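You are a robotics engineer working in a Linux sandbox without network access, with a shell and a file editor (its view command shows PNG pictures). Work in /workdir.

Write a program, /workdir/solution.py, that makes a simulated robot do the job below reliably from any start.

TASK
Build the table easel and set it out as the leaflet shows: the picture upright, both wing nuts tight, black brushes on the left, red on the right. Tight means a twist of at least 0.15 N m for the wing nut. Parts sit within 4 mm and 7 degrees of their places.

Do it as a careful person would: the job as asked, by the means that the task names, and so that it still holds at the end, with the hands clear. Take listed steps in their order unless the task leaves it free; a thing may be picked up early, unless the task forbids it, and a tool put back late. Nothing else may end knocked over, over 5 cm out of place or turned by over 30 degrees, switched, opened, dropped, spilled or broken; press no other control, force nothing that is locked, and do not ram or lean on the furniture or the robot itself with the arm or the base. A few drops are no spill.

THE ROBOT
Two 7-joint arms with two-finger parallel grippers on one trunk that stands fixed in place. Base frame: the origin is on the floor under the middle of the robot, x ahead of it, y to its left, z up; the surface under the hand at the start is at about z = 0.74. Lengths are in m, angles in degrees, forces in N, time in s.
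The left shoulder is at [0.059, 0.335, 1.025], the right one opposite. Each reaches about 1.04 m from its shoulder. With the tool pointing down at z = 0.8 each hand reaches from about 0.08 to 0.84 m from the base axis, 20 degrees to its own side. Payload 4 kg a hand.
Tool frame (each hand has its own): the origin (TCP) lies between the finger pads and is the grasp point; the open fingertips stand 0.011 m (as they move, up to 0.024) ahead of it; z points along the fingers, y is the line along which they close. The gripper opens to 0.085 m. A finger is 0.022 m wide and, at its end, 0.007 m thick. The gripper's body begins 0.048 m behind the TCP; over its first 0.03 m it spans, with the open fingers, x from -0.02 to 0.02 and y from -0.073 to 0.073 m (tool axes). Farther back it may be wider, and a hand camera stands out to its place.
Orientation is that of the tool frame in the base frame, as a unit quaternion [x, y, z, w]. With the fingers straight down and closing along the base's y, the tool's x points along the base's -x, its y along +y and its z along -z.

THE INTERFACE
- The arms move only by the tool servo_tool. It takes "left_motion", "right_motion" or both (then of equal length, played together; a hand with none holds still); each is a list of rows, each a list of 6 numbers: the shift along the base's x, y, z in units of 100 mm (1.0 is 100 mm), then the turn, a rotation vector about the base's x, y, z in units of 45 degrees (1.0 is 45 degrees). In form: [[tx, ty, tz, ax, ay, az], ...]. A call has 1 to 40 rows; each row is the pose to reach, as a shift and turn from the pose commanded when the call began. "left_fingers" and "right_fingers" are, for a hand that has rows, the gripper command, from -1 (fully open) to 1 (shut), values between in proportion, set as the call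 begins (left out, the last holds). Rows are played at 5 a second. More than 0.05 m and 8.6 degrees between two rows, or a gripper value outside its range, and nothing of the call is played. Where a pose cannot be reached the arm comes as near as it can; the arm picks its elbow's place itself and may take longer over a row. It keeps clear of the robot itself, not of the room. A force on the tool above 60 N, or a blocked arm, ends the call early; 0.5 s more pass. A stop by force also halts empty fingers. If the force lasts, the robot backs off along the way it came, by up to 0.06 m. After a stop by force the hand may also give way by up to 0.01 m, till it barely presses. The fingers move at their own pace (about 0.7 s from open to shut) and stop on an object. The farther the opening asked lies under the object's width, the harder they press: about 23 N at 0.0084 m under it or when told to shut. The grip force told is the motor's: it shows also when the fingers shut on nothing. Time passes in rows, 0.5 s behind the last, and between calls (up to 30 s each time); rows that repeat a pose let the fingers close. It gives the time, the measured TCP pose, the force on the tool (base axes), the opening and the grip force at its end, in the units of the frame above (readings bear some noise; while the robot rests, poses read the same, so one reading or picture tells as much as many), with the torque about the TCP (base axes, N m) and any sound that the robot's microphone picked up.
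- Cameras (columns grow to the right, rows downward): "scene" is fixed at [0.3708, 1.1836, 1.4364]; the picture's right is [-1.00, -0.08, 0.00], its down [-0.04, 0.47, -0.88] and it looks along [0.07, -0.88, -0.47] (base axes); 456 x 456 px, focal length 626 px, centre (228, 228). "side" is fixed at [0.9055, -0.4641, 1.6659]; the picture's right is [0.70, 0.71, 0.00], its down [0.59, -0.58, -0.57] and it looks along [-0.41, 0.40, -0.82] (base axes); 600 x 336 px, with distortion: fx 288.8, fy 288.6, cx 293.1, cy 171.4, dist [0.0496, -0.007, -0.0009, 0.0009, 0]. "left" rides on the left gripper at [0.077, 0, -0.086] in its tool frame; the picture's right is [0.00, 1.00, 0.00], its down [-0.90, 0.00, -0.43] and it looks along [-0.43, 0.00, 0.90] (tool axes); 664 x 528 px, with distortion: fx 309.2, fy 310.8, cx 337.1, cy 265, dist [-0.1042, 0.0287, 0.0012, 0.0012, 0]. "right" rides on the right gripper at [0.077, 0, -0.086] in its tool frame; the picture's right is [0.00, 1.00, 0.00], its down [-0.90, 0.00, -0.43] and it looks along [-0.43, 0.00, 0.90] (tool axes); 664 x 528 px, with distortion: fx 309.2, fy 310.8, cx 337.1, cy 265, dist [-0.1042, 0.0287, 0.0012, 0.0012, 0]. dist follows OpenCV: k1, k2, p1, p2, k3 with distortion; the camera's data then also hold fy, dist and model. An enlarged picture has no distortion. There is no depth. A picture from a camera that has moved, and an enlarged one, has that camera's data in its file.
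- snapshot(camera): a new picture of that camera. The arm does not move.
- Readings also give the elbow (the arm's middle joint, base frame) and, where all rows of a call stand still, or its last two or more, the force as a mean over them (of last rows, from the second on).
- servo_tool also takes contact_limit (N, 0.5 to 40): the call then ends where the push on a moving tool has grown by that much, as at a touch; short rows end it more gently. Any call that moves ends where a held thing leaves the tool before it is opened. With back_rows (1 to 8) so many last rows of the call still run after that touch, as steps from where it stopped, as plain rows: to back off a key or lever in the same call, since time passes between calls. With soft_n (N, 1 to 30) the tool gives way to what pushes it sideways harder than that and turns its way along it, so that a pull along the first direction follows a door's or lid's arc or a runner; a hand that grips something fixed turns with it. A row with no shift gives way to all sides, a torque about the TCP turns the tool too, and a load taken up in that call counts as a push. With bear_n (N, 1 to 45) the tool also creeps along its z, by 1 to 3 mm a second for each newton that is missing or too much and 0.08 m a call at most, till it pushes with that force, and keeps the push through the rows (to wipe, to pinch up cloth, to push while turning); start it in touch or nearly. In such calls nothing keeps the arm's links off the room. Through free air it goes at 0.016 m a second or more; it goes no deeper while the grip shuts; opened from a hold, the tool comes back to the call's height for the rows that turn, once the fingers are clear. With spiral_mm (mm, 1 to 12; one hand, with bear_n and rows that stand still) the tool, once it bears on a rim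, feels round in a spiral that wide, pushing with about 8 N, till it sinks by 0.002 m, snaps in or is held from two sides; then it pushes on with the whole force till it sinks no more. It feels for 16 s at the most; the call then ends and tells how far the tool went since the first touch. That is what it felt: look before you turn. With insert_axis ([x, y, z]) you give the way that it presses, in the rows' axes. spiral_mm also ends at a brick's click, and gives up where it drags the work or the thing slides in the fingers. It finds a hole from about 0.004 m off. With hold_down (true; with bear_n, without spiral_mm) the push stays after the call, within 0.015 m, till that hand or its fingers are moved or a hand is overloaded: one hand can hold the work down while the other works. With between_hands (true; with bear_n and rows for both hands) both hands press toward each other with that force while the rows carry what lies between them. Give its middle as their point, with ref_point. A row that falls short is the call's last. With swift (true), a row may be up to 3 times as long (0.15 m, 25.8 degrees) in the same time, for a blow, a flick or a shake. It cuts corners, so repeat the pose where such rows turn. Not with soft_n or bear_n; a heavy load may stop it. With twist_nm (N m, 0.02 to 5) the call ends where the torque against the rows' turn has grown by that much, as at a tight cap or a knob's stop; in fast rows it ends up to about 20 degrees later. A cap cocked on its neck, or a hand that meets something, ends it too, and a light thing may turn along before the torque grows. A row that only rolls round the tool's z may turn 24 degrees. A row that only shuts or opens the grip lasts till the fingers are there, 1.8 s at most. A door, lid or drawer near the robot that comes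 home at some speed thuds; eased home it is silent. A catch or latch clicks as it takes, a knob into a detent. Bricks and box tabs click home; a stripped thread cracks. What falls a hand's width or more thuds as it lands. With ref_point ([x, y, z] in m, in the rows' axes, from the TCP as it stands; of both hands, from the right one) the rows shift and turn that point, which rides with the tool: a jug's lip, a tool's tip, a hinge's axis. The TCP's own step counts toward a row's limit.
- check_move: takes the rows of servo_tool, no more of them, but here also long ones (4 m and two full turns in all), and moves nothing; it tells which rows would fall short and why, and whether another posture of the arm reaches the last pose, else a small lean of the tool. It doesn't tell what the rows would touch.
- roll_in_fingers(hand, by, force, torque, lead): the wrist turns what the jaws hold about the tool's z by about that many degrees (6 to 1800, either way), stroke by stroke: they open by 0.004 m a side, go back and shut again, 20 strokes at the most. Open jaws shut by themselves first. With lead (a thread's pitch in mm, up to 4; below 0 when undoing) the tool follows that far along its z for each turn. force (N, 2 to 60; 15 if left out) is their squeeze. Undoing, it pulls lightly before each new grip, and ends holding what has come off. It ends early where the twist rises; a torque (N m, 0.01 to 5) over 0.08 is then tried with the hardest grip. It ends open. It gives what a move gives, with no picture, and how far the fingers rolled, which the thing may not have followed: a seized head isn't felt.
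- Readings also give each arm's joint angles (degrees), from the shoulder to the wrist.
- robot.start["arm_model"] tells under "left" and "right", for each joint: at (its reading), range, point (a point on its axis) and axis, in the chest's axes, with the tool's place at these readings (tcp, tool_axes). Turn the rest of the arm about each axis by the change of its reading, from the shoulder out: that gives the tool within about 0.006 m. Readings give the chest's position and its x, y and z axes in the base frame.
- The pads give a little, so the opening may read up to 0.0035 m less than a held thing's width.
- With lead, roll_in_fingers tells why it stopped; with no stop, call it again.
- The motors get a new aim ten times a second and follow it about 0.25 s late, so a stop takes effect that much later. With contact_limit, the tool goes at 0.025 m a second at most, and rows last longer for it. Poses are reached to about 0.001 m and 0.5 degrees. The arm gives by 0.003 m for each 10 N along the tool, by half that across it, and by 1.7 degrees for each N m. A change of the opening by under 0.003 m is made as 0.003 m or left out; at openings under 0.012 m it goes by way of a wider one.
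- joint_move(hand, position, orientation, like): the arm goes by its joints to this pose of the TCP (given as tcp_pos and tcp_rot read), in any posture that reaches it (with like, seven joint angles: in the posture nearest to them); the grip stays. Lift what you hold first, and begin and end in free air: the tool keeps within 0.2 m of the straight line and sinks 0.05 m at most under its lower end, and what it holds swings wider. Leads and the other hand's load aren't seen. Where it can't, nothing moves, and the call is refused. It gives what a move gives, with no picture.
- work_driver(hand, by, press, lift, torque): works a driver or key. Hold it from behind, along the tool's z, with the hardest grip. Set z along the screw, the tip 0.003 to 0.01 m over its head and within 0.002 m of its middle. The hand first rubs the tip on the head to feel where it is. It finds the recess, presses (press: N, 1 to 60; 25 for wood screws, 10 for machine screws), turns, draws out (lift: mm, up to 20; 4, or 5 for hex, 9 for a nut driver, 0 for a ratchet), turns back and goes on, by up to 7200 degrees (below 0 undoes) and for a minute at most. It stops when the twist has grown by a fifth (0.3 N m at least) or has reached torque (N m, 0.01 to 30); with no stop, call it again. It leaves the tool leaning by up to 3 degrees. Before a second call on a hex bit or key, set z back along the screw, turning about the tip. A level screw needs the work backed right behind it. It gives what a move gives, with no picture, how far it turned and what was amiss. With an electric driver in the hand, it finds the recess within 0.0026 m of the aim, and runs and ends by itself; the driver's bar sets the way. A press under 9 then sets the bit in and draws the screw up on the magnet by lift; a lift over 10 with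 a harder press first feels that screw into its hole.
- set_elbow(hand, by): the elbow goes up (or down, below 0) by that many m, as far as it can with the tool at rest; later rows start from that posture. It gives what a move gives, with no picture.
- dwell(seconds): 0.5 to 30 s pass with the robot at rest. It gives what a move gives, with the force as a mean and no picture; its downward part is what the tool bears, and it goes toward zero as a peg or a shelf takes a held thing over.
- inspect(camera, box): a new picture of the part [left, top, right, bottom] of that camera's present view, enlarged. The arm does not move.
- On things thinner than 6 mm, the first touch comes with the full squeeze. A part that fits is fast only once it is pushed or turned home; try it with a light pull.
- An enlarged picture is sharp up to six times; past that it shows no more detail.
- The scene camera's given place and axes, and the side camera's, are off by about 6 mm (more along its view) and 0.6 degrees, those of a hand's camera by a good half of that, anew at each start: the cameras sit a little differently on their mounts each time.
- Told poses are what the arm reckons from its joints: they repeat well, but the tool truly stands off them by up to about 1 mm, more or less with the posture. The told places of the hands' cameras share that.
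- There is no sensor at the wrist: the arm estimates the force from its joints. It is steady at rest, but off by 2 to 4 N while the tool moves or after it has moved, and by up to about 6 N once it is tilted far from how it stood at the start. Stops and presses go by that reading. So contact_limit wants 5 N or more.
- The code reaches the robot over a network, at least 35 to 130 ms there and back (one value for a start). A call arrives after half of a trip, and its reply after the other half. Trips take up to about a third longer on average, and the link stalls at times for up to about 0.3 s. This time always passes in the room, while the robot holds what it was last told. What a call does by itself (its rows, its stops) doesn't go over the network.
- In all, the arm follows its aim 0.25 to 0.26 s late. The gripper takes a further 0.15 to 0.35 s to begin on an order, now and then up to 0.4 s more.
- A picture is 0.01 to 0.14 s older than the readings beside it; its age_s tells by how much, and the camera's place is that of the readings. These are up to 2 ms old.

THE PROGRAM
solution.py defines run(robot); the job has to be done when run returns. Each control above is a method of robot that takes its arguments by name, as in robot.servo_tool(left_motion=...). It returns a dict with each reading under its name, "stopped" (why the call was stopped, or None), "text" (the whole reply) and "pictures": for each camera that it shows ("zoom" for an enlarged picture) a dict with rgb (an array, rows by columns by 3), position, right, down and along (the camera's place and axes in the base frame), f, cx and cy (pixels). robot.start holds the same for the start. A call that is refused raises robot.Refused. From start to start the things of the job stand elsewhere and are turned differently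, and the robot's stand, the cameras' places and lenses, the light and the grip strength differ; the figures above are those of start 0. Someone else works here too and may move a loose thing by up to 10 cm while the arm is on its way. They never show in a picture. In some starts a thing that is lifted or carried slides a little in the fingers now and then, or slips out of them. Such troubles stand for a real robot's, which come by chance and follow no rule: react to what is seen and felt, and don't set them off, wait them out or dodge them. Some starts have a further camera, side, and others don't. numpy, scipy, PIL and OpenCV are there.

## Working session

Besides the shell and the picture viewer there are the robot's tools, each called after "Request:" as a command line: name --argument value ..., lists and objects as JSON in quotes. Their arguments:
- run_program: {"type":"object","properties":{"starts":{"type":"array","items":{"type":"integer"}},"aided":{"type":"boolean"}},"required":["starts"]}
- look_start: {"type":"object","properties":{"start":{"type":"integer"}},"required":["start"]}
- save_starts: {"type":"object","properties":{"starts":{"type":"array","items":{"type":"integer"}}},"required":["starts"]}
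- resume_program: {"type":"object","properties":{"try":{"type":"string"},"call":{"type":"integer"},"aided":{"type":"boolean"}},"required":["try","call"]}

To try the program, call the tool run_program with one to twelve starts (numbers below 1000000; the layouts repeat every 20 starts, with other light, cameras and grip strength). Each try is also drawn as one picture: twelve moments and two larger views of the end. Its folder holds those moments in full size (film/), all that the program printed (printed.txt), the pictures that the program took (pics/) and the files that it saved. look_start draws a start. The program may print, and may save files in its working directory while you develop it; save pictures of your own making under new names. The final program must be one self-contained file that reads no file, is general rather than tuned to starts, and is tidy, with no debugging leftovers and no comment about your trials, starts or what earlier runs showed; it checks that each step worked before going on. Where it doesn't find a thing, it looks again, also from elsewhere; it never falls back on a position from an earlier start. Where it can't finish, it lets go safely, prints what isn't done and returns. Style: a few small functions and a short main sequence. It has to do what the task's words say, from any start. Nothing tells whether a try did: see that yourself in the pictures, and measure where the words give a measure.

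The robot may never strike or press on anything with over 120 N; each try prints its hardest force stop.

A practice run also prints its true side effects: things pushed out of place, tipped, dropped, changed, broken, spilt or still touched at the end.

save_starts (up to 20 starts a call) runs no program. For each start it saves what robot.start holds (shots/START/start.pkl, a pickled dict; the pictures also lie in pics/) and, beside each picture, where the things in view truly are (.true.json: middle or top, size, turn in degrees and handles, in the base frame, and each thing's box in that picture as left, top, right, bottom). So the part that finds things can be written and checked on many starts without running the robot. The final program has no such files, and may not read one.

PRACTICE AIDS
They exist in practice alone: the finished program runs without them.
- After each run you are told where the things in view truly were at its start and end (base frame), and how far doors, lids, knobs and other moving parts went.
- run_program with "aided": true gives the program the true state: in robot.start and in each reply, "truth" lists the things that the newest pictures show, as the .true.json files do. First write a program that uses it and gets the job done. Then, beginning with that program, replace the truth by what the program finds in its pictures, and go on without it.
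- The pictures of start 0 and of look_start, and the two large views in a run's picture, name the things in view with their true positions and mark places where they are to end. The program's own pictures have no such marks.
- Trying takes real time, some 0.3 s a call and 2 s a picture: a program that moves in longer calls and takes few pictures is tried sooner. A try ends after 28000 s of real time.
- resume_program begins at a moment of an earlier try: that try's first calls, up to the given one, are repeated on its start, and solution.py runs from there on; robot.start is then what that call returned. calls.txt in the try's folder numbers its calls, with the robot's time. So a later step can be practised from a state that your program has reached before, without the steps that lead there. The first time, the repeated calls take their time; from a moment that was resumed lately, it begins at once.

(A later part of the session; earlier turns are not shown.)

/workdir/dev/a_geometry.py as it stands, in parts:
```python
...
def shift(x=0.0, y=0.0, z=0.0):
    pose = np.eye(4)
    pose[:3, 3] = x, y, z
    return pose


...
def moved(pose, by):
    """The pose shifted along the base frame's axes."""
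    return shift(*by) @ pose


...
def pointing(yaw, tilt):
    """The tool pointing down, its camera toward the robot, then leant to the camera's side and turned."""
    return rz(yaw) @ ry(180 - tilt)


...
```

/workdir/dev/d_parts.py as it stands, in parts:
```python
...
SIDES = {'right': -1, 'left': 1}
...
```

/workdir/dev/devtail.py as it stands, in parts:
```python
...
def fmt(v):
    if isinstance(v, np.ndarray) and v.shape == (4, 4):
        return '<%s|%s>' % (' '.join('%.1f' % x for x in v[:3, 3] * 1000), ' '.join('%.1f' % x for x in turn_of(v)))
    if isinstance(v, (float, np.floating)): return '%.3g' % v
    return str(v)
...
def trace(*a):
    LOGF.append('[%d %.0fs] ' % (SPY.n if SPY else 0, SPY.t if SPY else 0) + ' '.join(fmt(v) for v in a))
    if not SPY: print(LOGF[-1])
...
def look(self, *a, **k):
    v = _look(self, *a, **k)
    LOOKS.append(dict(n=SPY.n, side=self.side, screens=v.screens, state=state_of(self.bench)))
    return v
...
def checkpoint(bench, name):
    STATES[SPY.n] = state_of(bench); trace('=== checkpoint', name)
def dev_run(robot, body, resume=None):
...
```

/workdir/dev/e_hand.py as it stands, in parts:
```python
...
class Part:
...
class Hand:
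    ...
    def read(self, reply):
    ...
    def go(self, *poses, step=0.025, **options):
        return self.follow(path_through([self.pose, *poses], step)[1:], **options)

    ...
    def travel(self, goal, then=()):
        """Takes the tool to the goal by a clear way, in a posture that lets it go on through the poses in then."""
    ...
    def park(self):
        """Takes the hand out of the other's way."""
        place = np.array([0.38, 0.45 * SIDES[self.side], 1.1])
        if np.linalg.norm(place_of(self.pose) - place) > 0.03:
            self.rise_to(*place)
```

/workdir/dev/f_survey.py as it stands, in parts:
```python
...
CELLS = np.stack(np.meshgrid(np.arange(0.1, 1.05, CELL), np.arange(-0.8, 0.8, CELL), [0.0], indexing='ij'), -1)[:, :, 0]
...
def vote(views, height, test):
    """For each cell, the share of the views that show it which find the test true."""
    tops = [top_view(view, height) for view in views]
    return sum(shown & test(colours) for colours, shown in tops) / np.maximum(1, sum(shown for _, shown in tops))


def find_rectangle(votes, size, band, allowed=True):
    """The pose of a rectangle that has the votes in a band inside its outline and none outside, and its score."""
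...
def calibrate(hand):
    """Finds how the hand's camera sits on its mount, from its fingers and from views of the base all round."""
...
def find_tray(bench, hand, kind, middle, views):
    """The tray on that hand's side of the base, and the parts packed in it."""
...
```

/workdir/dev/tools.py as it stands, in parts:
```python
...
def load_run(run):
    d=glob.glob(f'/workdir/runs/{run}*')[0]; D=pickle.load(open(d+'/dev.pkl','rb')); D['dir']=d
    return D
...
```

```bash
cd /workdir; cat dev/main.py dev/devtail.py dev/plantest.py dev/tools.py dev/build.sh dev/log.sh dev/show.py
```

```text
SEATS=[('upright',0,FOOT@at(0,-60)),('upright',1,FOOT@at(0,60)),('peg',0,FOOT@at(-9,60,50)),('peg',1,FOOT@at(-9,-60,50)),('ledge',0,FOOT@at(-7,0,57)),('picture',0,FOOT@at(-15.5,0,73)),('clamp bar',0,FOOT@at(-7,0,178)),('head rail',0,FOOT@at(0,0,205)),('washer',0,FOOT@at(0,60,215)),('washer',1,FOOT@at(0,-60,215)),('palette',0,at(-64.2,0,18.4)),('brush',0,at(72,128.2,18.4)),('brush',2,at(18,128.2,18.4)),('brush',1,at(72,-128.2,18.4)),('brush',3,at(18,-128.2,18.4))]
def body(bench):
    if not bench.parts:
        survey(bench); checkpoint(bench,'survey')
    broken=False
    for k,(kind,i,seat) in enumerate(SEATS):
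        p=bench.all(kind)[i]
        if p.seat is None and not (broken and k<8):
            p.start=p.pose
            if broken and kind=='washer': continue
            try: fit(bench,p,seat)
            except Trouble as e:
                trace('TROUBLE',kind,e); broken=True
                if kind=='washer' and bench.all('head rail')[0].seat is None: continue
                for h in bench.hands.values():
                    h.pose=h.felt; h.go(moved(h.pose,(-.02,0,.05)))
                    if h.load:
                        l=h.load; h.look(); h.travel(l.start@inv(h.hold)@shift(z=-.002)); h.fingers(h.opening+.01); h.load=None; h.go(h.pose@shift(z=-.05))
def run(robot): dev_run(robot, body, RESUME)
RESUME=None


import pickle, time, re
np.set_printoptions(precision=2, suppress=True, linewidth=200)
def fmt(v):
    if isinstance(v, np.ndarray) and v.shape == (4, 4):
        return '<%s|%s>' % (' '.join('%.1f' % x for x in v[:3, 3] * 1000), ' '.join('%.1f' % x for x in turn_of(v)))
    if isinstance(v, (float, np.floating)): return '%.3g' % v
    return str(v)
class Spy:
    def __init__(self, robot):
        self.r = robot; self.n = 0; self.t = robot.start.get('time', 0); self.views = []
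        self.start = robot.start; self.Refused = robot.Refused; self.last = robot.start
    def odd(self, name, text):
        text = text.replace('the force on the tool changed by as much as was asked', 'TOUCH').replace("; the commanded pose now lies on the row's line, as far along as the tool got", '')
        trace('  *', name, text[:400])
    def __getattr__(self, name):
        def call(**kw):
            r = getattr(self.r, name)(**kw); self.n += 1; self.t = r.get('time', self.t)
            if 'time' in r: self.last = r
            odd = [l for l in r.get('text', '').split('\n') if l.strip() and not re.match(r'(time|left_|right_|chest|picture|Picture|\w+ joints allow)', l.strip())]
            if odd and name not in ('snapshot', 'inspect'): self.odd(name, ' / '.join(odd))
            return r
        return call
SPY = None
LOGF = []
STIFF = []
def trace(*a):
    LOGF.append('[%d %.0fs] ' % (SPY.n if SPY else 0, SPY.t if SPY else 0) + ' '.join(fmt(v) for v in a))
    if not SPY: print(LOGF[-1])
def state_of(bench):
    return dict(parts=[{k: v for k, v in vars(p).items() if k != 'shape'} for p in bench.parts], clutter=bench.clutter,
                hands={s: dict(mount=h.mount.copy(), bias=h.bias, pose=h.pose, hold=h.hold, taken=h.taken, opening=h.opening, joints=h.joints,
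                               load=bench.parts.index(h.load) if h.load else None) for s, h in bench.hands.items()})
def restore(bench, st):
    bench.parts = []
    for d in st['parts']:
        p = Part(d['kind'], d['pose']); vars(p).update(d); bench.parts.append(p); p.pose = p.pose.copy(); p.pose[:3, :3] = Rotation.from_matrix(p.pose[:3, :3]).as_matrix()
    bench.clutter = st['clutter']
    for s, d in st['hands'].items():
        h = bench.hands[s]; h.mount[:] = d['mount']; h.bias, h.pose, h.hold = d['bias'], d['pose'], d['hold']
        h.taken = d.get('taken')
        h.load = bench.parts[d['load']] if d['load'] is not None else None
STATES = {}
LOOKS = []
_look = Hand.look
def look(self, *a, **k):
    v = _look(self, *a, **k)
    LOOKS.append(dict(n=SPY.n, side=self.side, screens=v.screens, state=state_of(self.bench)))
    return v
Hand.look = look
def checkpoint(bench, name):
    STATES[SPY.n] = state_of(bench); trace('=== checkpoint', name)
def dev_run(robot, body, resume=None):
    global SPY
    SPY = Spy(robot)
    if resume:
        old = pickle.load(open('/workdir/runs/%s/dev.pkl' % resume[0], 'rb'))
        SPY.start = {**old['start'], **{k: v for k, v in robot.start.items() if k != 'pictures'}}
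        SPY.start['pictures'] = old['start']['pictures']; SPY.start['arm_model'] = old['start']['arm_model']; SPY.n = resume[1]
        STATES.update({k: v for k, v in old['states'].items() if k <= resume[1]})
    t0 = time.time()
    try:
        bench = Bench(SPY)
        if resume: restore(bench, old['states'][resume[-1]]); STATES[resume[1]] = old['states'][resume[-1]]
        body(bench)
    except Exception:
        import traceback; e = traceback.format_exc(); trace('EXC', ' < '.join(re.findall(r'line (\d+, in \w+)', e)[::-1][:6]), e.strip().split('\n')[-1]); print(LOGF[-1][-300:])
    trace('real', time.time() - t0, 'cpu', time.process_time()); print(LOGF[-1])
    open('log.txt', 'w').write('\n'.join(LOGF) + '\n')
    pickle.dump(dict(start=SPY.start, states=STATES, looks=LOOKS, stiff=STIFF), open('dev.pkl', 'wb'))
exec(open('dev/tools.py').read())
def truth(n):
    T={}
    for f in glob.glob(f'shots/{n}/pics/*.true.json'):
        for t in json.load(open(f))['things']: T.setdefault(t['name'],set()).add((*t['centre'],t['yaw']+90))
    return {k:sorted(v) for k,v in T.items()}
def make(n):
    S=pickle.load(open(f'shots/{n}/start.pkl','rb')); b=Bench(types.SimpleNamespace(start=S)); T=truth(n)
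    P=lambda k,i=0: shift(*T[k][i][:2],.74)@rz(T[k][i][3])
    b.parts.append(Part('base',P('easel base')))
    for kind,k in (('wood tray','easel ledge'),('small tray','four well china palette')):
        b.parts+=[Part(kind,P(k))]+[Part(nm,P(k)@pl) for nm,pl in PACKED[kind]]
    for i in (0,1): b.parts.append(Part('pot',shift(*T['blue water pot'][i][:2],T['blue water pot'][i][2]-.021)))
    return b
SEATS=[('upright',0,FOOT@at(0,-60)),('upright',1,FOOT@at(0,60)),('peg',0,FOOT@at(-9,60,50)),('peg',1,FOOT@at(-9,-60,50)),('ledge',0,FOOT@at(-7,0,57)),('picture',0,FOOT@at(-15.5,0,73)),('clamp bar',0,FOOT@at(-7,0,178)),('head rail',0,FOOT@at(0,0,205)),('washer',0,FOOT@at(0,60,215)),('washer',1,FOOT@at(0,-60,215)),('palette',0,at(-64.2,0,18.4)),('pot',0,at(-62.2,112.2,18.4)),('pot',1,at(-62.2,-112.2,18.4)),('brush',0,at(72,128.2,18.4)),('brush',2,at(18,128.2,18.4)),('brush',1,at(72,-128.2,18.4)),('brush',3,at(18,-128.2,18.4))]
def desc(T):
    z=T[:3,2]; return 't%.0f>%.0f c%.0f'%(np.degrees(np.arccos(-z[2])),np.degrees(np.arctan2(-z[1],-z[0])),yaw_of(T@ry(180)))
if __name__=='__main__':
  for n in map(int,sys.argv[1:]):
    b=make(n); out=[]; log=[]; trace=lambda *a: log.append(a); t=time.time()
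    for kind,i,seat in SEATS:
        p=b.all(kind)[i]; S=b.base.pose@seat
        try:
            h,g,tn=plan(b,p,S); goal=S@tn; poses=stations(p,g,goal); q,c=h.chain.best_posture(poses,h.joints); h.joints=h.chain.track(q,path_through(poses,.1,20))[0][0]
            out.append('%s %s %.1f %s/%s'%(kind[:4],h.side[0],log[-1][2],desc(p.pose@g.pose),desc(goal@g.pose)))
        except Trouble: out.append(kind[:4]+' FAIL'); goal=S
        p.pose=S
    print(n,'%.0fs'%(time.time()-t),' | '.join(out))
import sys, pickle, glob, os
for f in sorted(glob.glob('/workdir/dev/[a-z]_*.py')):
    exec(compile(open(f).read(),f,'exec'))
exec(open('/workdir/dev/devtail.py').read())
np.set_printoptions(precision=2, suppress=True, linewidth=200)
def draw(view, items, k=1, img=None):
    im = cv2.resize(np.ascontiguousarray(view.rgb[:,:,::-1]),None,fx=k,fy=k,interpolation=cv2.INTER_CUBIC) if img is None else img
    for shape,pose in items:
        P,T=view.contour(shape,pose)
        for u,v in view.project(carry(pose,P)):
            cv2.circle(im,(int(round(((u+.5)*k-.5)*16)),int(round(((v+.5)*k-.5)*16))),16,(255,0,255),-1,cv2.LINE_AA,4)
    return im
def sheet(ims, cols, w=None, out='/tmp/a.png'):
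    if w: ims=[cv2.resize(i,(w,int(i.shape[0]*w/i.shape[1])),interpolation=cv2.INTER_AREA) for i in ims]
    w=max(i.shape[1] for i in ims); h=max(i.shape[0] for i in ims); rows=(len(ims)+cols-1)//cols
    M=np.zeros((rows*h,cols*w,3),np.uint8)
    for i,im in enumerate(ims): M[(i//cols)*h:(i//cols)*h+im.shape[0],(i%cols)*w:(i%cols)*w+im.shape[1]]=im
    cv2.imwrite(out,M)
def ortho(view, frame, xr, yr, res):
    xs=np.arange(xr[1],xr[0],-res); ys=np.arange(yr[1],yr[0],-res)
    G=np.stack(np.meshgrid(xs,ys,indexing='ij'),-1); G=np.concatenate([G,np.zeros_like(G[...,:1])],-1)*MM
    im=np.ascontiguousarray(view.sample(view.rgb,view.project(carry(frame,G)))[:,:,::-1])
    for x in np.arange(np.ceil(xr[0]/20)*20,xr[1],20):
        r=min(im.shape[0]-1,int((xr[1]-x)/res)); im[r,::4]=(255,255,0); cv2.putText(im,f'{x:.0f}',(0,r),0,.35,(255,0,0))
    for y in np.arange(np.ceil(yr[0]/20)*20,yr[1],20):
        c=min(im.shape[1]-1,int((yr[1]-y)/res)); im[::4,c]=(255,255,0); cv2.putText(im,f'{y:.0f}',(c,10),0,.35,(255,0,0))
    return im
def fit_dims(views, build, par, free, mounts=(), reaches=(5,4,3,2,1.5,1,1,.7,.7), per_view=0.0, quiet=False):
    """build(par)->[(shape,pose)]; free names; mounts: arrays adjusted in place; per_view: sigma mm of own camera offsets"""
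    par=dict(par); base=[v.mount for v in views]; own=np.zeros((len(views),6))
    m0=[m.copy() for m in mounts]
    def setx(x):
        p=dict(par); p.update(zip(free,x[:len(free)])); k=len(free)
        for m in mounts: m[:]=x[k:k+6]; k+=6
        for i,v in enumerate(views): v.mount=base[i]+(x[k+6*i:k+6*i+6] if per_view else 0)
        return p
    x=np.r_[[par[k] for k in free],*mounts,own.ravel() if per_view else []]
    w0=np.r_[[1/20]*len(free),*[[1/4]*3+[1/.5]*3]*len(mounts),([1/per_view]*3+[1/(per_view*.15)]*3)*len(views) if per_view else []]
    x0=x.copy()
    for reach in reaches:
        items=build(setx(x)); M=[]
        for vi,v in enumerate(views):
            for ii,(s,T) in enumerate(items):
                P,D=v.contour(s,T,np.concatenate([NO_BOXES]+[T2@s2.boxes for jj,(s2,T2) in enumerate(items) if jj!=ii])); A=s.contour(carry(inv(T),place_of(v.pose)))[0]; idx=np.array([np.abs(A-p_).sum(1).argmin() for p_ in P],int)
                if len(P)==0: continue
                px,n,sc=v.trace(T,P,D); off,st=v.find_edges(px,n,np.maximum(reach*sc,2))
                ok=st>0.05
                M.append((vi,ii,idx[ok],(px+n*off[:,None])[ok],n[ok],sc[ok]))
        def res(x,items=None,only=None,r0=None):
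            p=setx(x); items=items or build(p); out=[]
            for j,(vi,ii,idx,q,n,sc) in enumerate(M):
                if only is not None and vi!=only: out.append(r0[j]); continue
                s,T=items[ii]; v=views[vi]
                P=s.contour(carry(inv(T),place_of(v.pose)))[0][idx]
                out.append(((v.project(carry(T,P))-q)*n).sum(1)/sc)
            return out
        R0=res(x); r=np.concatenate(R0); nf=len(free); nm=nf+6*len(mounts)
        J=np.stack([(np.concatenate(res(x+1e-3*np.eye(len(x))[k],None if k<nf else items,(k-nm)//6 if k>=nm else None,R0))-r)/1e-3 for k in range(len(x))],1)
        d=np.zeros(len(x))
        for it in range(12):
            e=r+J@d; c=max(reach*(0.6 if it<4 else .25),.2); w=1/(1+(e/c)**2)**2/0.3**2
            d=np.linalg.solve(J.T@(J*w[:,None])+np.diag(w0**2),-J.T@(w*r)-w0**2*(x-x0))
        x=x+d
    p=setx(x); e=r+J@d
    if not quiet:
        print('n',len(e),'inl',np.mean(abs(e)<.3).round(2),'med',np.median(abs(e)).round(3)); print({k:round(float(p[k]),2) for k in free}); print(*mounts)
    fit_dims.own=x[nm:].reshape(-1,6)
    for i,v in enumerate(views): v.mount=base[i]
    return p
def tool_of(rd,s):
    T=shift(*rd[s+'_tcp_pos']); T[:3,:3]=Rotation.from_quat(rd[s+'_tcp_rot']).as_matrix(); return T
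import json
CAMT=shift(.077,0,-.086)@turn([-19.93,-19.93,88.4])
def from_run(run,n,mount):
    j=json.load(open(f'/workdir/runs/{run}/pics/{n}.json')); j['rgb']=cv2.imread(f'/workdir/runs/{run}/pics/{n}.png')[:,:,::-1]
    return View(j,mount)
def hit(v,px,frame):
    o=carry(inv(frame),place_of(v.pose)); d=v.rays(px)@frame[:3,:3]
    return (o+d*(-o[2]/d[:,2:]))*1000

def draw_boxes(view,boxes,im,k=1,col=(0,255,0)):
    C=corners_of(boxes).reshape(-1,8,3)
    for c in C:
        for a in range(8):
            for b in (1,2,4):
                if a&b: continue
                P=np.linspace(c[a],c[a|b],8)
                if carry(inv(view.pose),P)[:,2].min()<0.01: continue
                cv2.polylines(im,[((view.project(P)+.5)*k).astype(np.int32)],False,col,1,cv2.LINE_AA)
    return im
import types
def load_run(run):
    d=glob.glob(f'/workdir/runs/{run}*')[0]; D=pickle.load(open(d+'/dev.pkl','rb')); D['dir']=d
    return D
def bench_at(D,st):
    b=Bench(types.SimpleNamespace(start=D['start'])); restore(b,st)
    for s,h in b.hands.items():
        h.opening=st['hands'][s]['opening']; h.joints=st['hands'][s]['joints']; h.told=h.pose@inv(h.bias)
    return b
def view_at(D,n,mount=None):
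    l=[l for l in D['looks'] if l['n']==n][0]
    f=sorted(glob.glob(D['dir']+'/pics/*.png'),key=lambda f:int(f.split('/')[-1].split('_')[0]))[-len(D['looks']):][[l['n'] for l in D['looks']].index(n)]; j=json.load(open(f[:-3]+'json')); j['rgb']=cv2.imread(f)[:,:,::-1]
    v=View(j,l['state']['hands'][l['side']]['mount'] if mount is None else mount,l['screens']); v.side=l['side']; v.n=n; v.state=l['state']
    return v
def views_of(D):
    st=D['states'][max(D['states'])] if D['states'] else D['looks'][-1]['state']
    return [view_at(D,l['n'],st['hands'][l['side']]['mount']) for l in D['looks']]
#!/bin/bash
# dev build: sources + tracing harness + the given main
cd /workdir; cat dev/[a-z]_*.py dev/devtail.py ${1:-dev/main.py} > solution.py; python3 -c "import ast;ast.parse(open('solution.py').read())"; python3 -m pyflakes solution.py 2>/dev/null | grep -v "imported but\|redefinition" | head
#!/bin/bash
# log.sh run [pattern]: the run's log without the routine lines
grep -v "  upright <\|^ *[~^]*$\|^    " /workdir/runs/$1*/log.txt | grep -E "${2:-.}" | cut -c1-${W:-230}
# show.py run cols zoom kind[:i]|all n1 n2 ... : views with the model overlay, cropped about a part
exec(open('/workdir/dev/tools.py').read())
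D=load_run(sys.argv[1]); cols=int(sys.argv[2]); size=int(sys.argv[3]); what=sys.argv[4]; ims=[]
for a in sys.argv[5:]:
    plain=a.endswith('p'); n=int(a.rstrip('p'))
    v=view_at(D,n); later=[l for l in D['looks'] if l['n']>n]
    b=bench_at(D,v.state); k=1
    if what!='all':
        kind,i,half=(what.split(':')+['0','40'])[:3] if what.count(':')<2 else what.split(':')
        p=b.all(kind)[int(i)]; c=v.project(corners_of(p.boxes).mean(0)[None])[0]; r=float(half)*MM*v.focal[0]/np.linalg.norm(corners_of(p.boxes).mean(0)-place_of(v.pose))
        k=size/(2*r)
    else: k=size/v.size[0]
    k=min(k,8)
    im=cv2.resize(np.ascontiguousarray(v.rgb[:,:,::-1]),None,fx=k,fy=k,interpolation=cv2.INTER_CUBIC)
    if not plain:
      for p in b.parts:
        P,T=v.contour(p.shape,p.pose,b.screens(p))
        for u,w in v.project(carry(p.pose,P)): cv2.circle(im,(int(round(((u+.5)*k-.5)*16)),int(round(((w+.5)*k-.5)*16))),14,(255,0,255),-1,cv2.LINE_AA,4)
    if what!='all': im=cv2.getRectSubPix(im,(size,size),tuple(map(float,c*k)))
    cv2.putText(im,str(n),(4,14),0,.5,(0,255,255),1); ims.append(im)
sheet(ims,cols)
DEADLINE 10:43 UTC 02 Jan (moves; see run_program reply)
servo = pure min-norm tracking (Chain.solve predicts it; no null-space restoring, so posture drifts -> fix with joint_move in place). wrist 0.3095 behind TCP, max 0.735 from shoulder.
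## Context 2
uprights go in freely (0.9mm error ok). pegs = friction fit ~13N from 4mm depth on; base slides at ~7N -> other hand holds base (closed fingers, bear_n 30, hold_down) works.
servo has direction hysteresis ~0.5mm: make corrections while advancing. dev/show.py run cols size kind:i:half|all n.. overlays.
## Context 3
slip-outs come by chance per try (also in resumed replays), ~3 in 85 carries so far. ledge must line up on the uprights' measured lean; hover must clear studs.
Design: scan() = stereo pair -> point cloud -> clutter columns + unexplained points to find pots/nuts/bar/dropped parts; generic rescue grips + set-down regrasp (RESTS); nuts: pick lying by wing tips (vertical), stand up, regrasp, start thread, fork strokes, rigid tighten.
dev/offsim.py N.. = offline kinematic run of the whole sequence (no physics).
```

```bash
cd /workdir; df -h . | tail -1; nproc; free -g | head -2; ls runs; cat dev/mont.py; sed -i "s|d=glob.glob(f'/workdir/runs/{run}\*')\[0\]|d=(glob.glob(f'/workdir/runs/{run}') or sorted(glob.glob(f'/workdir/runs/{run}*')))[0]|" dev/tools.py; python3 dev/mont.py /tmp/a.png 3 600 0 shots/{0,3,12,5,16,17}/pics/*scene.png; ls shots/0/pics runs/021_start3/pics | head -40
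```

```text
/dev/vda        252G  2.2G   79G   3% /
2
               total        used        free      shared  buff/cache   available
Mem:               3           0           3           0           0           3
002_start0
003_start0
004_start0
005_start0
006_start0
007_start0
008_start16
008_start2
009_start0
010_start0
011_start0
012_start0
013_start0
014_start0
015_start0
016_start0
017_start0
018_start0
019_start0
020_start0
021_start1
021_start12
021_start16
021_start2
021_start3
021_start4
021_start5
021_start7
021_start8
021_start9
import sys,cv2,numpy as np
# mont.py out cols width rot files...
out,cols,w,rot=sys.argv[1],int(sys.argv[2]),int(sys.argv[3]),int(sys.argv[4])
ims=[]
for f in sys.argv[5:]:
    im=cv2.imread(f)
    if rot: im=im[::-1,::-1]
    im=cv2.resize(im,(w,int(im.shape[0]*w/im.shape[1])),interpolation=cv2.INTER_AREA if w<im.shape[1] else cv2.INTER_CUBIC)
    cv2.putText(im,f.split('/')[-1][:-4],(4,14),0,0.45,(0,255,255),1)
    ims.append(im)
h=max(i.shape[0] for i in ims); rows=(len(ims)+cols-1)//cols
M=np.zeros((rows*h,cols*w,3),np.uint8)
for i,im in enumerate(ims): M[(i//cols)*h:(i//cols)*h+im.shape[0],(i%cols)*w:(i%cols+1)*w]=im
cv2.imwrite(out,M)
runs/021_start3/pics:
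000_left.json
000_left.png
000_right.json
000_right.png
000_scene.json
000_scene.png
000_side.json
000_side.png
003_right.json
003_right.png
004_left.json
004_left.png
014_right.json
014_right.png
016_right.json
016_right.png
025_right.json
025_right.png
028_right.json
028_right.png
032_left.json
032_left.png
034_left.json
034_left.png
037_left.json
037_left.png
040_left.json
040_left.png
044_zoom.json
044_zoom.png
051_left.json
051_left.png
053_left.json
053_left.png
056_left.json
056_left.png
062_left.json
062_left.png
071_zoom.json
```

View /tmp/a.png

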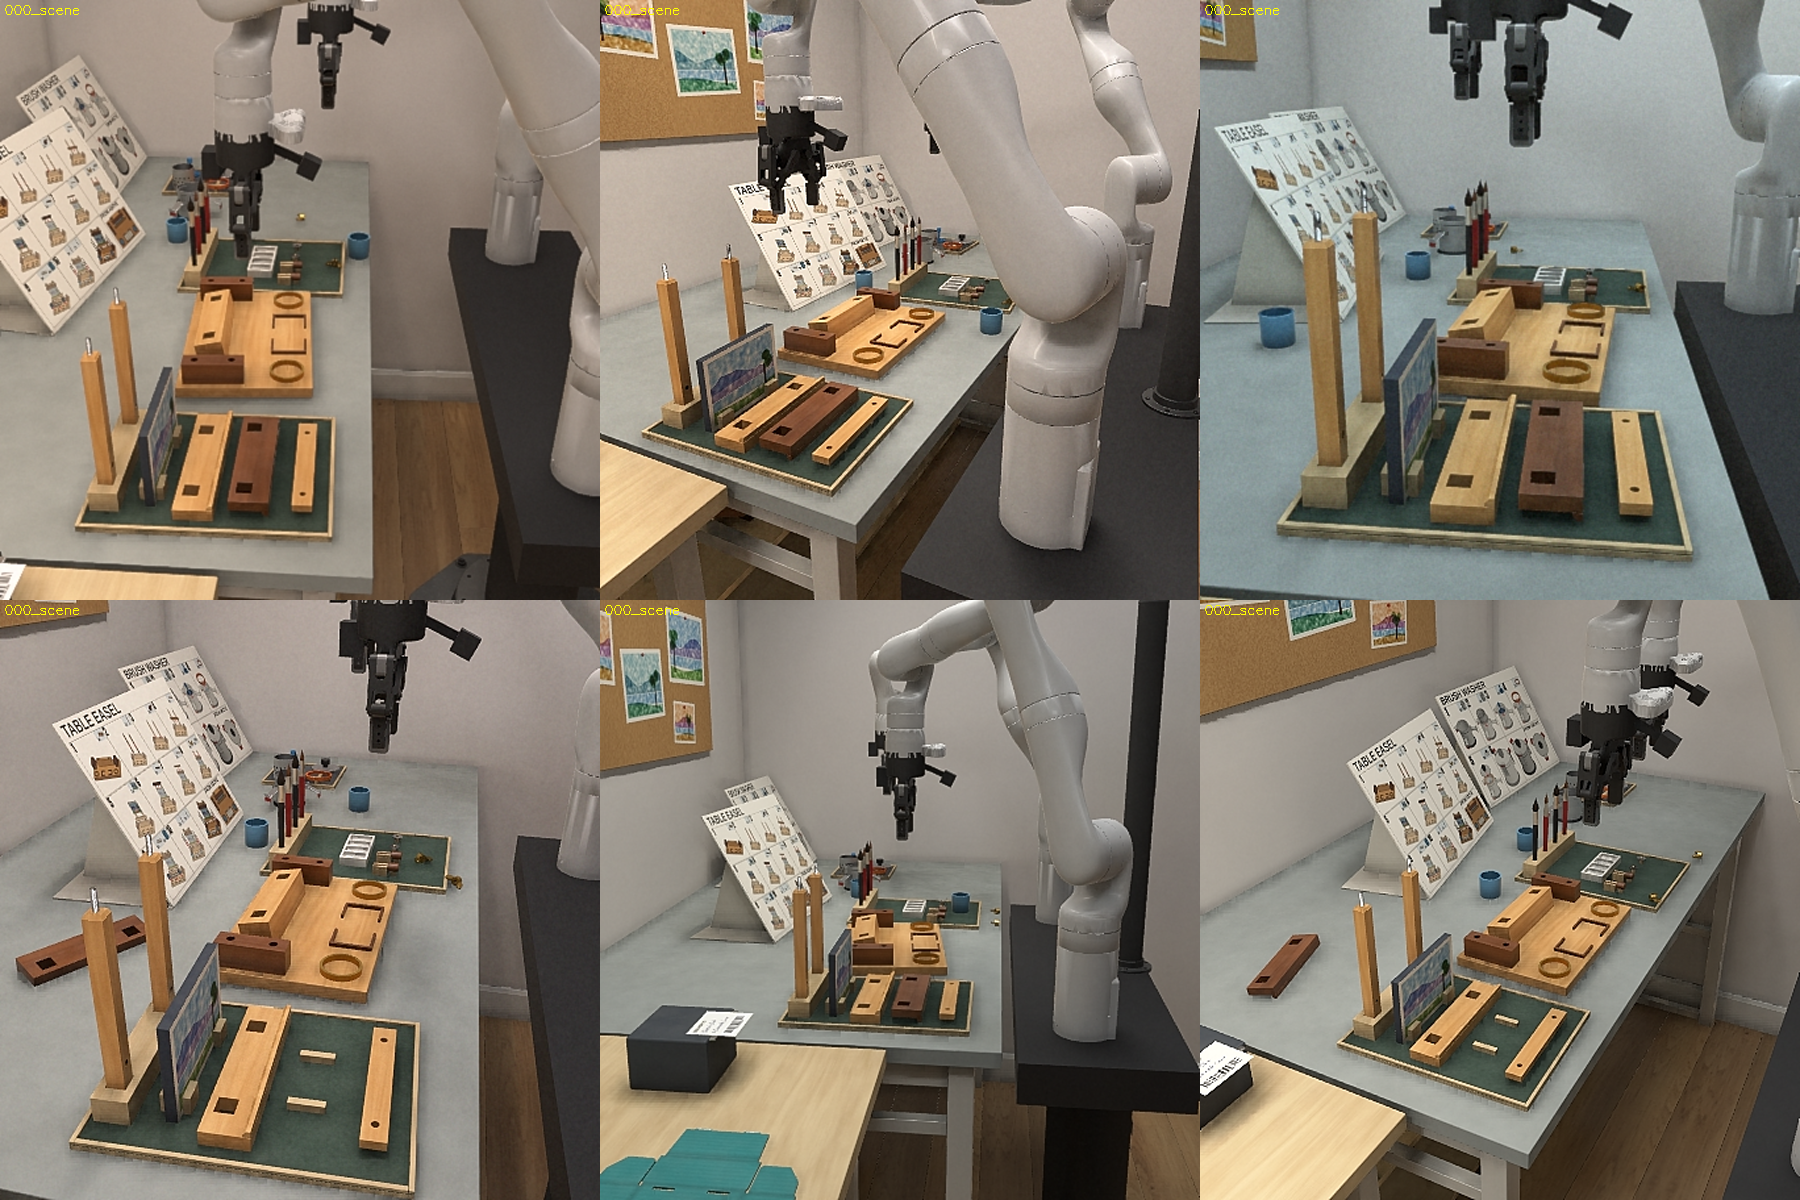

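```bash
cd /workdir; cat > /tmp/t.py <<'E'
exec(open('dev/tools.py').read())
for r in ('019_start0','017_start0','016_start0','015_start0','014_start0','013_start0','020_start0'):
    try:
        D=load_run(r); print(r,list(D['states']),[(l['n'],l['side'][0]) for l in D['looks']][:14])
    except Exception as e: print(r,e)
D=load_run('019_start0'); st=D['states'][265]
for p in st['parts']: print(p['kind'],fmt(p['pose']),p['seat'] is not None)
E
python3 /tmp/t.py; tail -12 runs/019_start0/calls.txt | cut -c1-150; tail -25 runs/019_start0/log.txt | cut -c1-200
```

```text
019_start0 [30, 38, 51, 62, 77, 86, 131, 140, 183, 192, 205, 213, 225, 233, 245, 253, 265, 274] [(248, 'l'), (254, 'l'), (256, 'l'), (258, 'l'), (265, 'l'), (269, 'r'), (275, 'r'), (277, 'r'), (279, 'r')]
017_start0 [30, 38, 51, 62, 77, 86, 131, 140, 183, 192, 205, 213, 225, 233, 245] [(187, 'l'), (193, 'l'), (195, 'l'), (197, 'l'), (205, 'l'), (208, 'l'), (214, 'l'), (216, 'l'), (218, 'l'), (225, 'l'), (228, 'l'), (234, 'l'), (236, 'l'), (238, 'l')]
016_start0 [30, 38, 51, 62, 77, 86, 131, 140, 183, 192, 204] [(81, 'r'), (91, 'r'), (93, 'r'), (95, 'r'), (131, 'r'), (135, 'r'), (145, 'r'), (147, 'r'), (149, 'r'), (183, 'r'), (187, 'l'), (193, 'l'), (195, 'l'), (197, 'l')]
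015_start0 [30, 38, 51, 62, 77] [(79, 'r')]
014_start0 [30, 38, 51, 62, 77, 86, 134, 143] [(81, 'r'), (91, 'r'), (93, 'r'), (95, 'r'), (134, 'r'), (138, 'r'), (148, 'r'), (150, 'r'), (152, 'r'), (154, 'r'), (156, 'r')]
013_start0 [30, 38, 51, 62, 77, 86] [(81, 'r'), (91, 'r'), (93, 'r'), (95, 'r')]
020_start0 [30, 38, 51, 62, 77, 86, 131, 140, 183, 192, 205, 213, 225, 233, 245, 253, 265, 274] [(269, 'r'), (275, 'r'), (277, 'r'), (279, 'r'), (281, 'r')]
base <533.0 48.1 740.2|0.0 0.6 3.9> False
small tray <540.5 -238.4 740.2|-0.0 -0.0 0.4> False
peg <582.9 111.4 816.1|29.6 12.3 0.7> True
peg <590.9 -8.4 815.9|29.6 12.3 0.7> True
washer <479.7 -263.8 755.2|-0.0 -0.0 0.4> False
washer <480.0 -313.8 755.2|-0.0 -0.0 0.4> False
palette <540.5 -238.4 746.2|-0.0 -0.0 0.4> False
brush <657.0 -162.7 746.2|-0.0 -0.0 0.4> False
brush <657.4 -212.7 746.2|-0.0 -0.0 0.4> False
brush <657.7 -262.7 746.2|-0.0 -0.0 0.4> False
brush <658.0 -312.7 746.2|-0.0 -0.0 0.4> False
wood tray <547.6 363.7 740.2|0.0 0.0 0.8> False
upright <588.6 -8.3 765.1|-0.6 12.5 4.4> True
upright <580.7 111.6 765.2|-1.3 11.3 4.1> True
ledge <590.1 52.2 822.7|-0.7 12.7 3.9> True
picture <585.0 52.1 840.2|-0.7 12.3 5.0> True
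clamp bar <615.4 55.1 941.1|-0.7 12.3 5.1> True
head rail <627.1 56.2 965.7|-0.7 12.0 5.8> True
270 402.1 s servo_tool
271 403.9 s servo_tool
272 405.1 s servo_tool
273 406.4 s servo_tool
274 410.4 s servo_tool
275 410.5 s snapshot
276 411.5 s servo_tool
277 411.6 s inspect
278 412.6 s servo_tool
279 412.7 s inspect
280 416.6 s servo_tool
281 419.1 s servo_tool
[269 401s] lying washer <0.5 -0.4 0.0|0.0 -0.0 -0.0> 1
[272 405s] gripped 18.1 18 [ 0.6  1.1 -1. ]
[273 406s] lifted 18.1 [-1.2  1.  -2. ] [-0.05 -0.53 -0.12]
[274 410s] === checkpoint hover washer
[275 410s] held washer <-0.1 0.1 -0.0|-0.0 -0.1 -0.0> 0.962
[275 410s] base <1.1 0.2 -0.1|-0.1 0.0 1.2> 0.829
[275 410s]   upright <-0.0 -0.0 0.0|-0.3 0.9 0.5> 0
[275 410s]   upright <-0.0 0.0 0.0|-1.0 -0.2 0.2> 0
[275 410s] off <1.4 -2.3 24.6|0.1 -0.1 -0.9>
[277 412s] held washer <-0.1 -0.0 -0.1|0.0 -0.1 0.0> 0.923
[277 412s] base <0.0 -0.4 -0.0|-0.2 0.2 0.3> 0.761
[277 412s]   upright <0.0 0.0 -0.0|-0.3 0.9 0.5> 0
[277 412s]   upright <-0.0 -0.0 0.0|-1.0 -0.2 0.2> 0
[277 412s] off <-0.2 -1.6 17.8|-0.0 0.2 -0.3>
[279 413s] held washer <-0.1 -0.0 -0.1|0.0 -0.1 0.0> 0.923
[279 413s] base <-0.1 -0.0 0.5|-0.1 0.1 -0.0> 0.795
[279 413s]   upright <0.0 -0.0 0.0|-0.3 0.9 0.5> 0
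[279 413s]   upright <0.0 0.0 0.0|-1.0 -0.2 0.2> 0
[279 413s] off <-0.3 -0.5 14.0|0.2 0.1 -0.3>
[280 417s]   * servo_tool stopped in row 16 (right hand): TOUCH
[280 417s] feed 11.2 stop [-0.18  1.39 -0.98] [ 0.1  -0.44 -0.12] <-0.2 -0.1 11.2|0.6 -0.3 0.1>
[281 419s]   * servo_tool stopped in row 10 (right hand): TOUCH
[281 419s] feed 11.2 stop [-0.11  1.18 -0.38] [ 0.12 -0.37 -0.09] <0.6 -0.0 11.2|-0.4 0.3 0.1>
[281 419s] EXC 1261, in put_in < 1310, in fit < 1401, in body < 1389, in dev_run <run_path>.Trouble: the washer did not enter its seat
[281 419s] real 75.4 cpu 3.64
```

```bash
cd /workdir; grep -n -B6 -A2 "left the tool" runs/0*/log.txt | cut -c1-260 | grep -v "upright <"; for r in 018 020; do tail -3 runs/${r}_start0/printed.txt | cut -c1-300; done; grep -h "held" runs/021*/log.txt | awk 'NF>12' | cut -c1-170 | head -20
```

```text
runs/017_start0/log.txt-86-[245 363s] seated clamp bar <-0.0 -0.3 -0.3|-0.2 -0.1 -0.4> 0.872
runs/017_start0/log.txt-87-[245 363s] === checkpoint done clamp bar
runs/017_start0/log.txt-88-[245 363s] plan head rail 1.37 left <-0.0 6.3 22.2|116.4 116.4 -20.5> <0.0 0.0 0.0|0.0 0.0 0.0>
runs/017_start0/log.txt-89-[248 369s] lying head rail <0.1 -0.2 0.1|-0.0 -0.0 0.0> 1
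runs/017_start0/log.txt-90-[251 374s] gripped 24 24 [-0.8 -0.9  0.8]
runs/017_start0/log.txt-91-[252 375s] lifted 24 [-1.8 -1.7 -0.5] [ 0.26 -0.39  0.15]
runs/017_start0/log.txt:92:[253 378s]   * servo_tool heard: thud / stopped in row 13 (left hand): the held thing left the tool; the commanded pose is now the measured one
runs/017_start0/log.txt-93-[253 378s] short <638.6 62.7 1019.6|112.2 127.9 -33.8> <601.3 74.4 1043.0|113.0 127.5 -32.9> [  10.    45.1  -10.8   44.5  -14.9   93.5 -115.4] [  11.12   53.49  -10.42   32.05  -14.96   97.74 -116.69]
runs/017_start0/log.txt:94:[253 378s] EXC 796, in travel < 1312, in fit < 1407, in body < 1395, in dev_run <run_path>.Trouble: stopped in row 13 (left hand): the held thing left the tool; the commanded pose is now the measured one
runs/017_start0/log.txt-95-[253 378s] real 155 cpu 4.47
--
runs/021_start5/log.txt-236-[247 362s]   * servo_tool stopped in row 7 (right hand): TOUCH
runs/021_start5/log.txt-237-[247 362s] feed 9.46 stop [ 0.86  1.49 -0.  ] [-0.17  0.13 -0.11] <-1.2 -0.6 9.5|-0.2 -0.2 0.1>
runs/021_start5/log.txt-238-[247 362s] TROUBLE palette the palette did not enter its seat
runs/021_start5/log.txt-239-[253 370s] plan brush 1.98 right <-8.1 4.7 108.4|35.9 134.1 -13.8> <0.0 0.0 0.0|0.0 0.0 30.0>
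runs/021_start5/log.txt-240-[257 377s] lying brush <-6.3 -7.6 0.0|-0.3 0.2 3.0> 0.447
runs/021_start5/log.txt-241-[260 381s] gripped 10.9 10.4 [ 0.4 -3.4 -0.7]
runs/021_start5/log.txt:242:[261 382s]   * servo_tool stopped in row 3 (right hand): the held thing left the tool; the commanded pose is now the measured one
runs/021_start5/log.txt-243-[261 382s] lifted 0 [ 3.1  1.4 -1.9] [-0.14 -0.03 -0.44]
runs/021_start5/log.txt-244-[262 386s] === checkpoint hover brush
--
runs/021_start9/log.txt-288-[290 425s] seated brush <0.9 -0.7 -0.0|0.2 0.9 0.0> 1
runs/021_start9/log.txt-289-[290 425s] === checkpoint done brush
runs/021_start9/log.txt-290-[290 425s] plan brush 0.333 right <-8.2 4.7 107.0|33.9 126.4 -15.8> <0.0 0.0 0.0|0.0 0.0 30.0>
runs/021_start9/log.txt-291-[293 428s] lying brush <-0.9 -2.5 0.0|0.1 0.1 0.0> 0.947
runs/021_start9/log.txt-292-[296 433s] gripped 11.2 10.4 [ 0.  -2.9 -1.8]
runs/021_start9/log.txt-293-[297 435s] lifted 11.2 [ 0.9 -1.7 -1.8] [ 0.09 -0.06  0.08]
runs/021_start9/log.txt:294:[298 437s]   * servo_tool stopped in row 8 (right hand): the held thing left the tool; the commanded pose is now the measured one
runs/021_start9/log.txt-295-[298 437s] short <608.1 -115.1 913.0|5.5 130.0 -2.9> <607.0 -113.6 912.4|5.5 129.8 -3.2> [ 25.2  34.2 -17.2 115.2 105.1  41.7  46.1] [ 13.42  37.69 -33.74 114.84 106.63  50.56  49.71]
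runs/021_start9/log.txt:296:[298 437s] TROUBLE brush stopped in row 8 (right hand): the held thing left the tool; the commanded pose is now the measured one
runs/021_start9/log.txt-297-[304 444s] real 640 cpu 28.7
[266 397s] EXC 1205, in line_up < 1260, in put_in < 1316, in fit < 1407, in body < 1395, in dev_run <run_path>.Trouble: the head rail could not be lined up
[266 397s] real 57.3 cpu 2.07
[282 419s] EXC 1293, in put_in < 1342, in fit < 1433, in body < 1421, in dev_run <run_path>.Trouble: the washer did not enter its seat
[282 419s] real 45 cpu 2.93
[85 165s] held peg <-0.3 0.0 0.2|-0.2 0.2 -0.6> 0.797 <-1.2 -0.1 1.3|-0.2 0.0 -0.8> 0.844
[144 225s] held peg <-0.7 0.1 -0.4|0.1 -0.6 0.4> 0.662 <-0.4 0.2 1.6|-0.1 -4.0 -0.2> 0.758
[187 274s] held ledge <-1.0 0.0 -0.1|0.0 3.1 -0.1> 0.653 <-1.3 0.1 -0.3|0.3 4.0 -0.1> 0.92
[189 277s] held ledge <-0.2 0.3 0.2|0.3 0.2 0.1> 0.704 <-0.2 0.2 0.1|0.0 0.6 -0.2> 0.9
[236 353s] held palette <0.5 0.0 -0.0|-0.0 0.2 -0.1> 0.584 <-4.0 0.0 -0.3|-0.0 -0.1 -0.1> 0.765
[238 354s] held palette <-0.1 -0.0 0.1|-0.0 0.1 -0.0> 0.75 <-4.7 -0.0 0.2|0.0 -0.0 -0.1> 0.91
[261 382s]   * servo_tool stopped in row 3 (right hand): the held thing left the tool; the commanded pose is now the measured one
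[263 386s] held brush <0.0 0.0 -0.0|0.0 0.0 -0.0> 0.0769 <0.4 -0.2 -0.4|0.3 2.0 -0.2> 0.184
[267 389s] held brush <0.0 0.0 -0.0|-0.0 -0.0 0.0> 0.1 <0.4 -0.1 -0.3|0.2 1.1 -0.1> 0.15
[304 451s] held brush <-0.2 -0.2 0.2|0.2 -0.2 -0.2> 0.28 <7.3 0.3 -10.5|0.9 4.6 -1.2> 0.942
[59 120s] held upright <0.5 0.1 0.2|-0.0 0.5 0.0> 0.803 <2.8 0.1 1.7|-0.1 -0.4 0.0> 0.951
[88 167s] held peg <-0.0 -0.1 0.2|0.1 -0.3 0.2> 0.815 <-0.1 -0.0 2.5|0.1 -3.3 0.2> 0.909
[90 168s] held peg <-0.0 -0.1 0.1|0.1 -0.3 0.1> 0.815 <-0.8 0.0 5.9|0.1 -7.7 0.3> 0.926
[242 365s] held palette <0.5 -0.3 0.6|-0.2 -1.7 0.9> 0.811 <1.9 -0.1 0.1|-0.1 -5.6 0.2> 0.962
[88 153s] held peg <0.3 0.0 0.6|-0.2 -0.6 -0.4> 0.721 <-0.5 -0.1 2.2|-0.3 -1.3 -0.7> 0.871
[139 218s] held peg <0.3 0.0 0.5|-0.1 -0.7 -0.2> 0.787 <-0.6 -0.1 2.9|-0.1 -1.9 -0.4> 0.871
[298 437s]   * servo_tool stopped in row 8 (right hand): the held thing left the tool; the commanded pose is now the measured one
[298 437s] TROUBLE brush stopped in row 8 (right hand): the held thing left the tool; the commanded pose is now the measured one
```

```bash
cd /workdir; cat > dev/m_scan.py <<'E'
E
rm dev/m_scan.py; cat > /tmp/main_scan.py <<'E'
def body(bench):
    views=[]
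    for side, hand in bench.hands.items():
        s=SIDES[side]
        for x,tilt in ((0.33,0),(0.58,12)):
            hand.travel(shift(x,0.24*s,1.16)@pointing(0,tilt))
            views.append(hand.look()); hand.go(moved(hand.pose,(0,0.04*s,0))); hand.look()
        hand.park()
    pose, score = find_rectangle(vote(views, 0.76, is_wood), (0.2, 0.3), 0.1, abs(CELLS[...,1])<0.2)
    trace('base',pose,score)
    bench.parts.append(Part('base', pose))
    left, right = bench.hands['left'], bench.hands['right']
    views += calibrate(right)
    views.append(find_tray(bench, right, 'small tray', -23, views))
    right.park()
    views += calibrate(left)
    views.append(find_tray(bench, left, 'wood tray', -35, views))
    checkpoint(bench,'survey')
def run(robot): dev_run(robot, body, None)
E
dev/build.sh /tmp/main_scan.py
```

```text
(no output)
```

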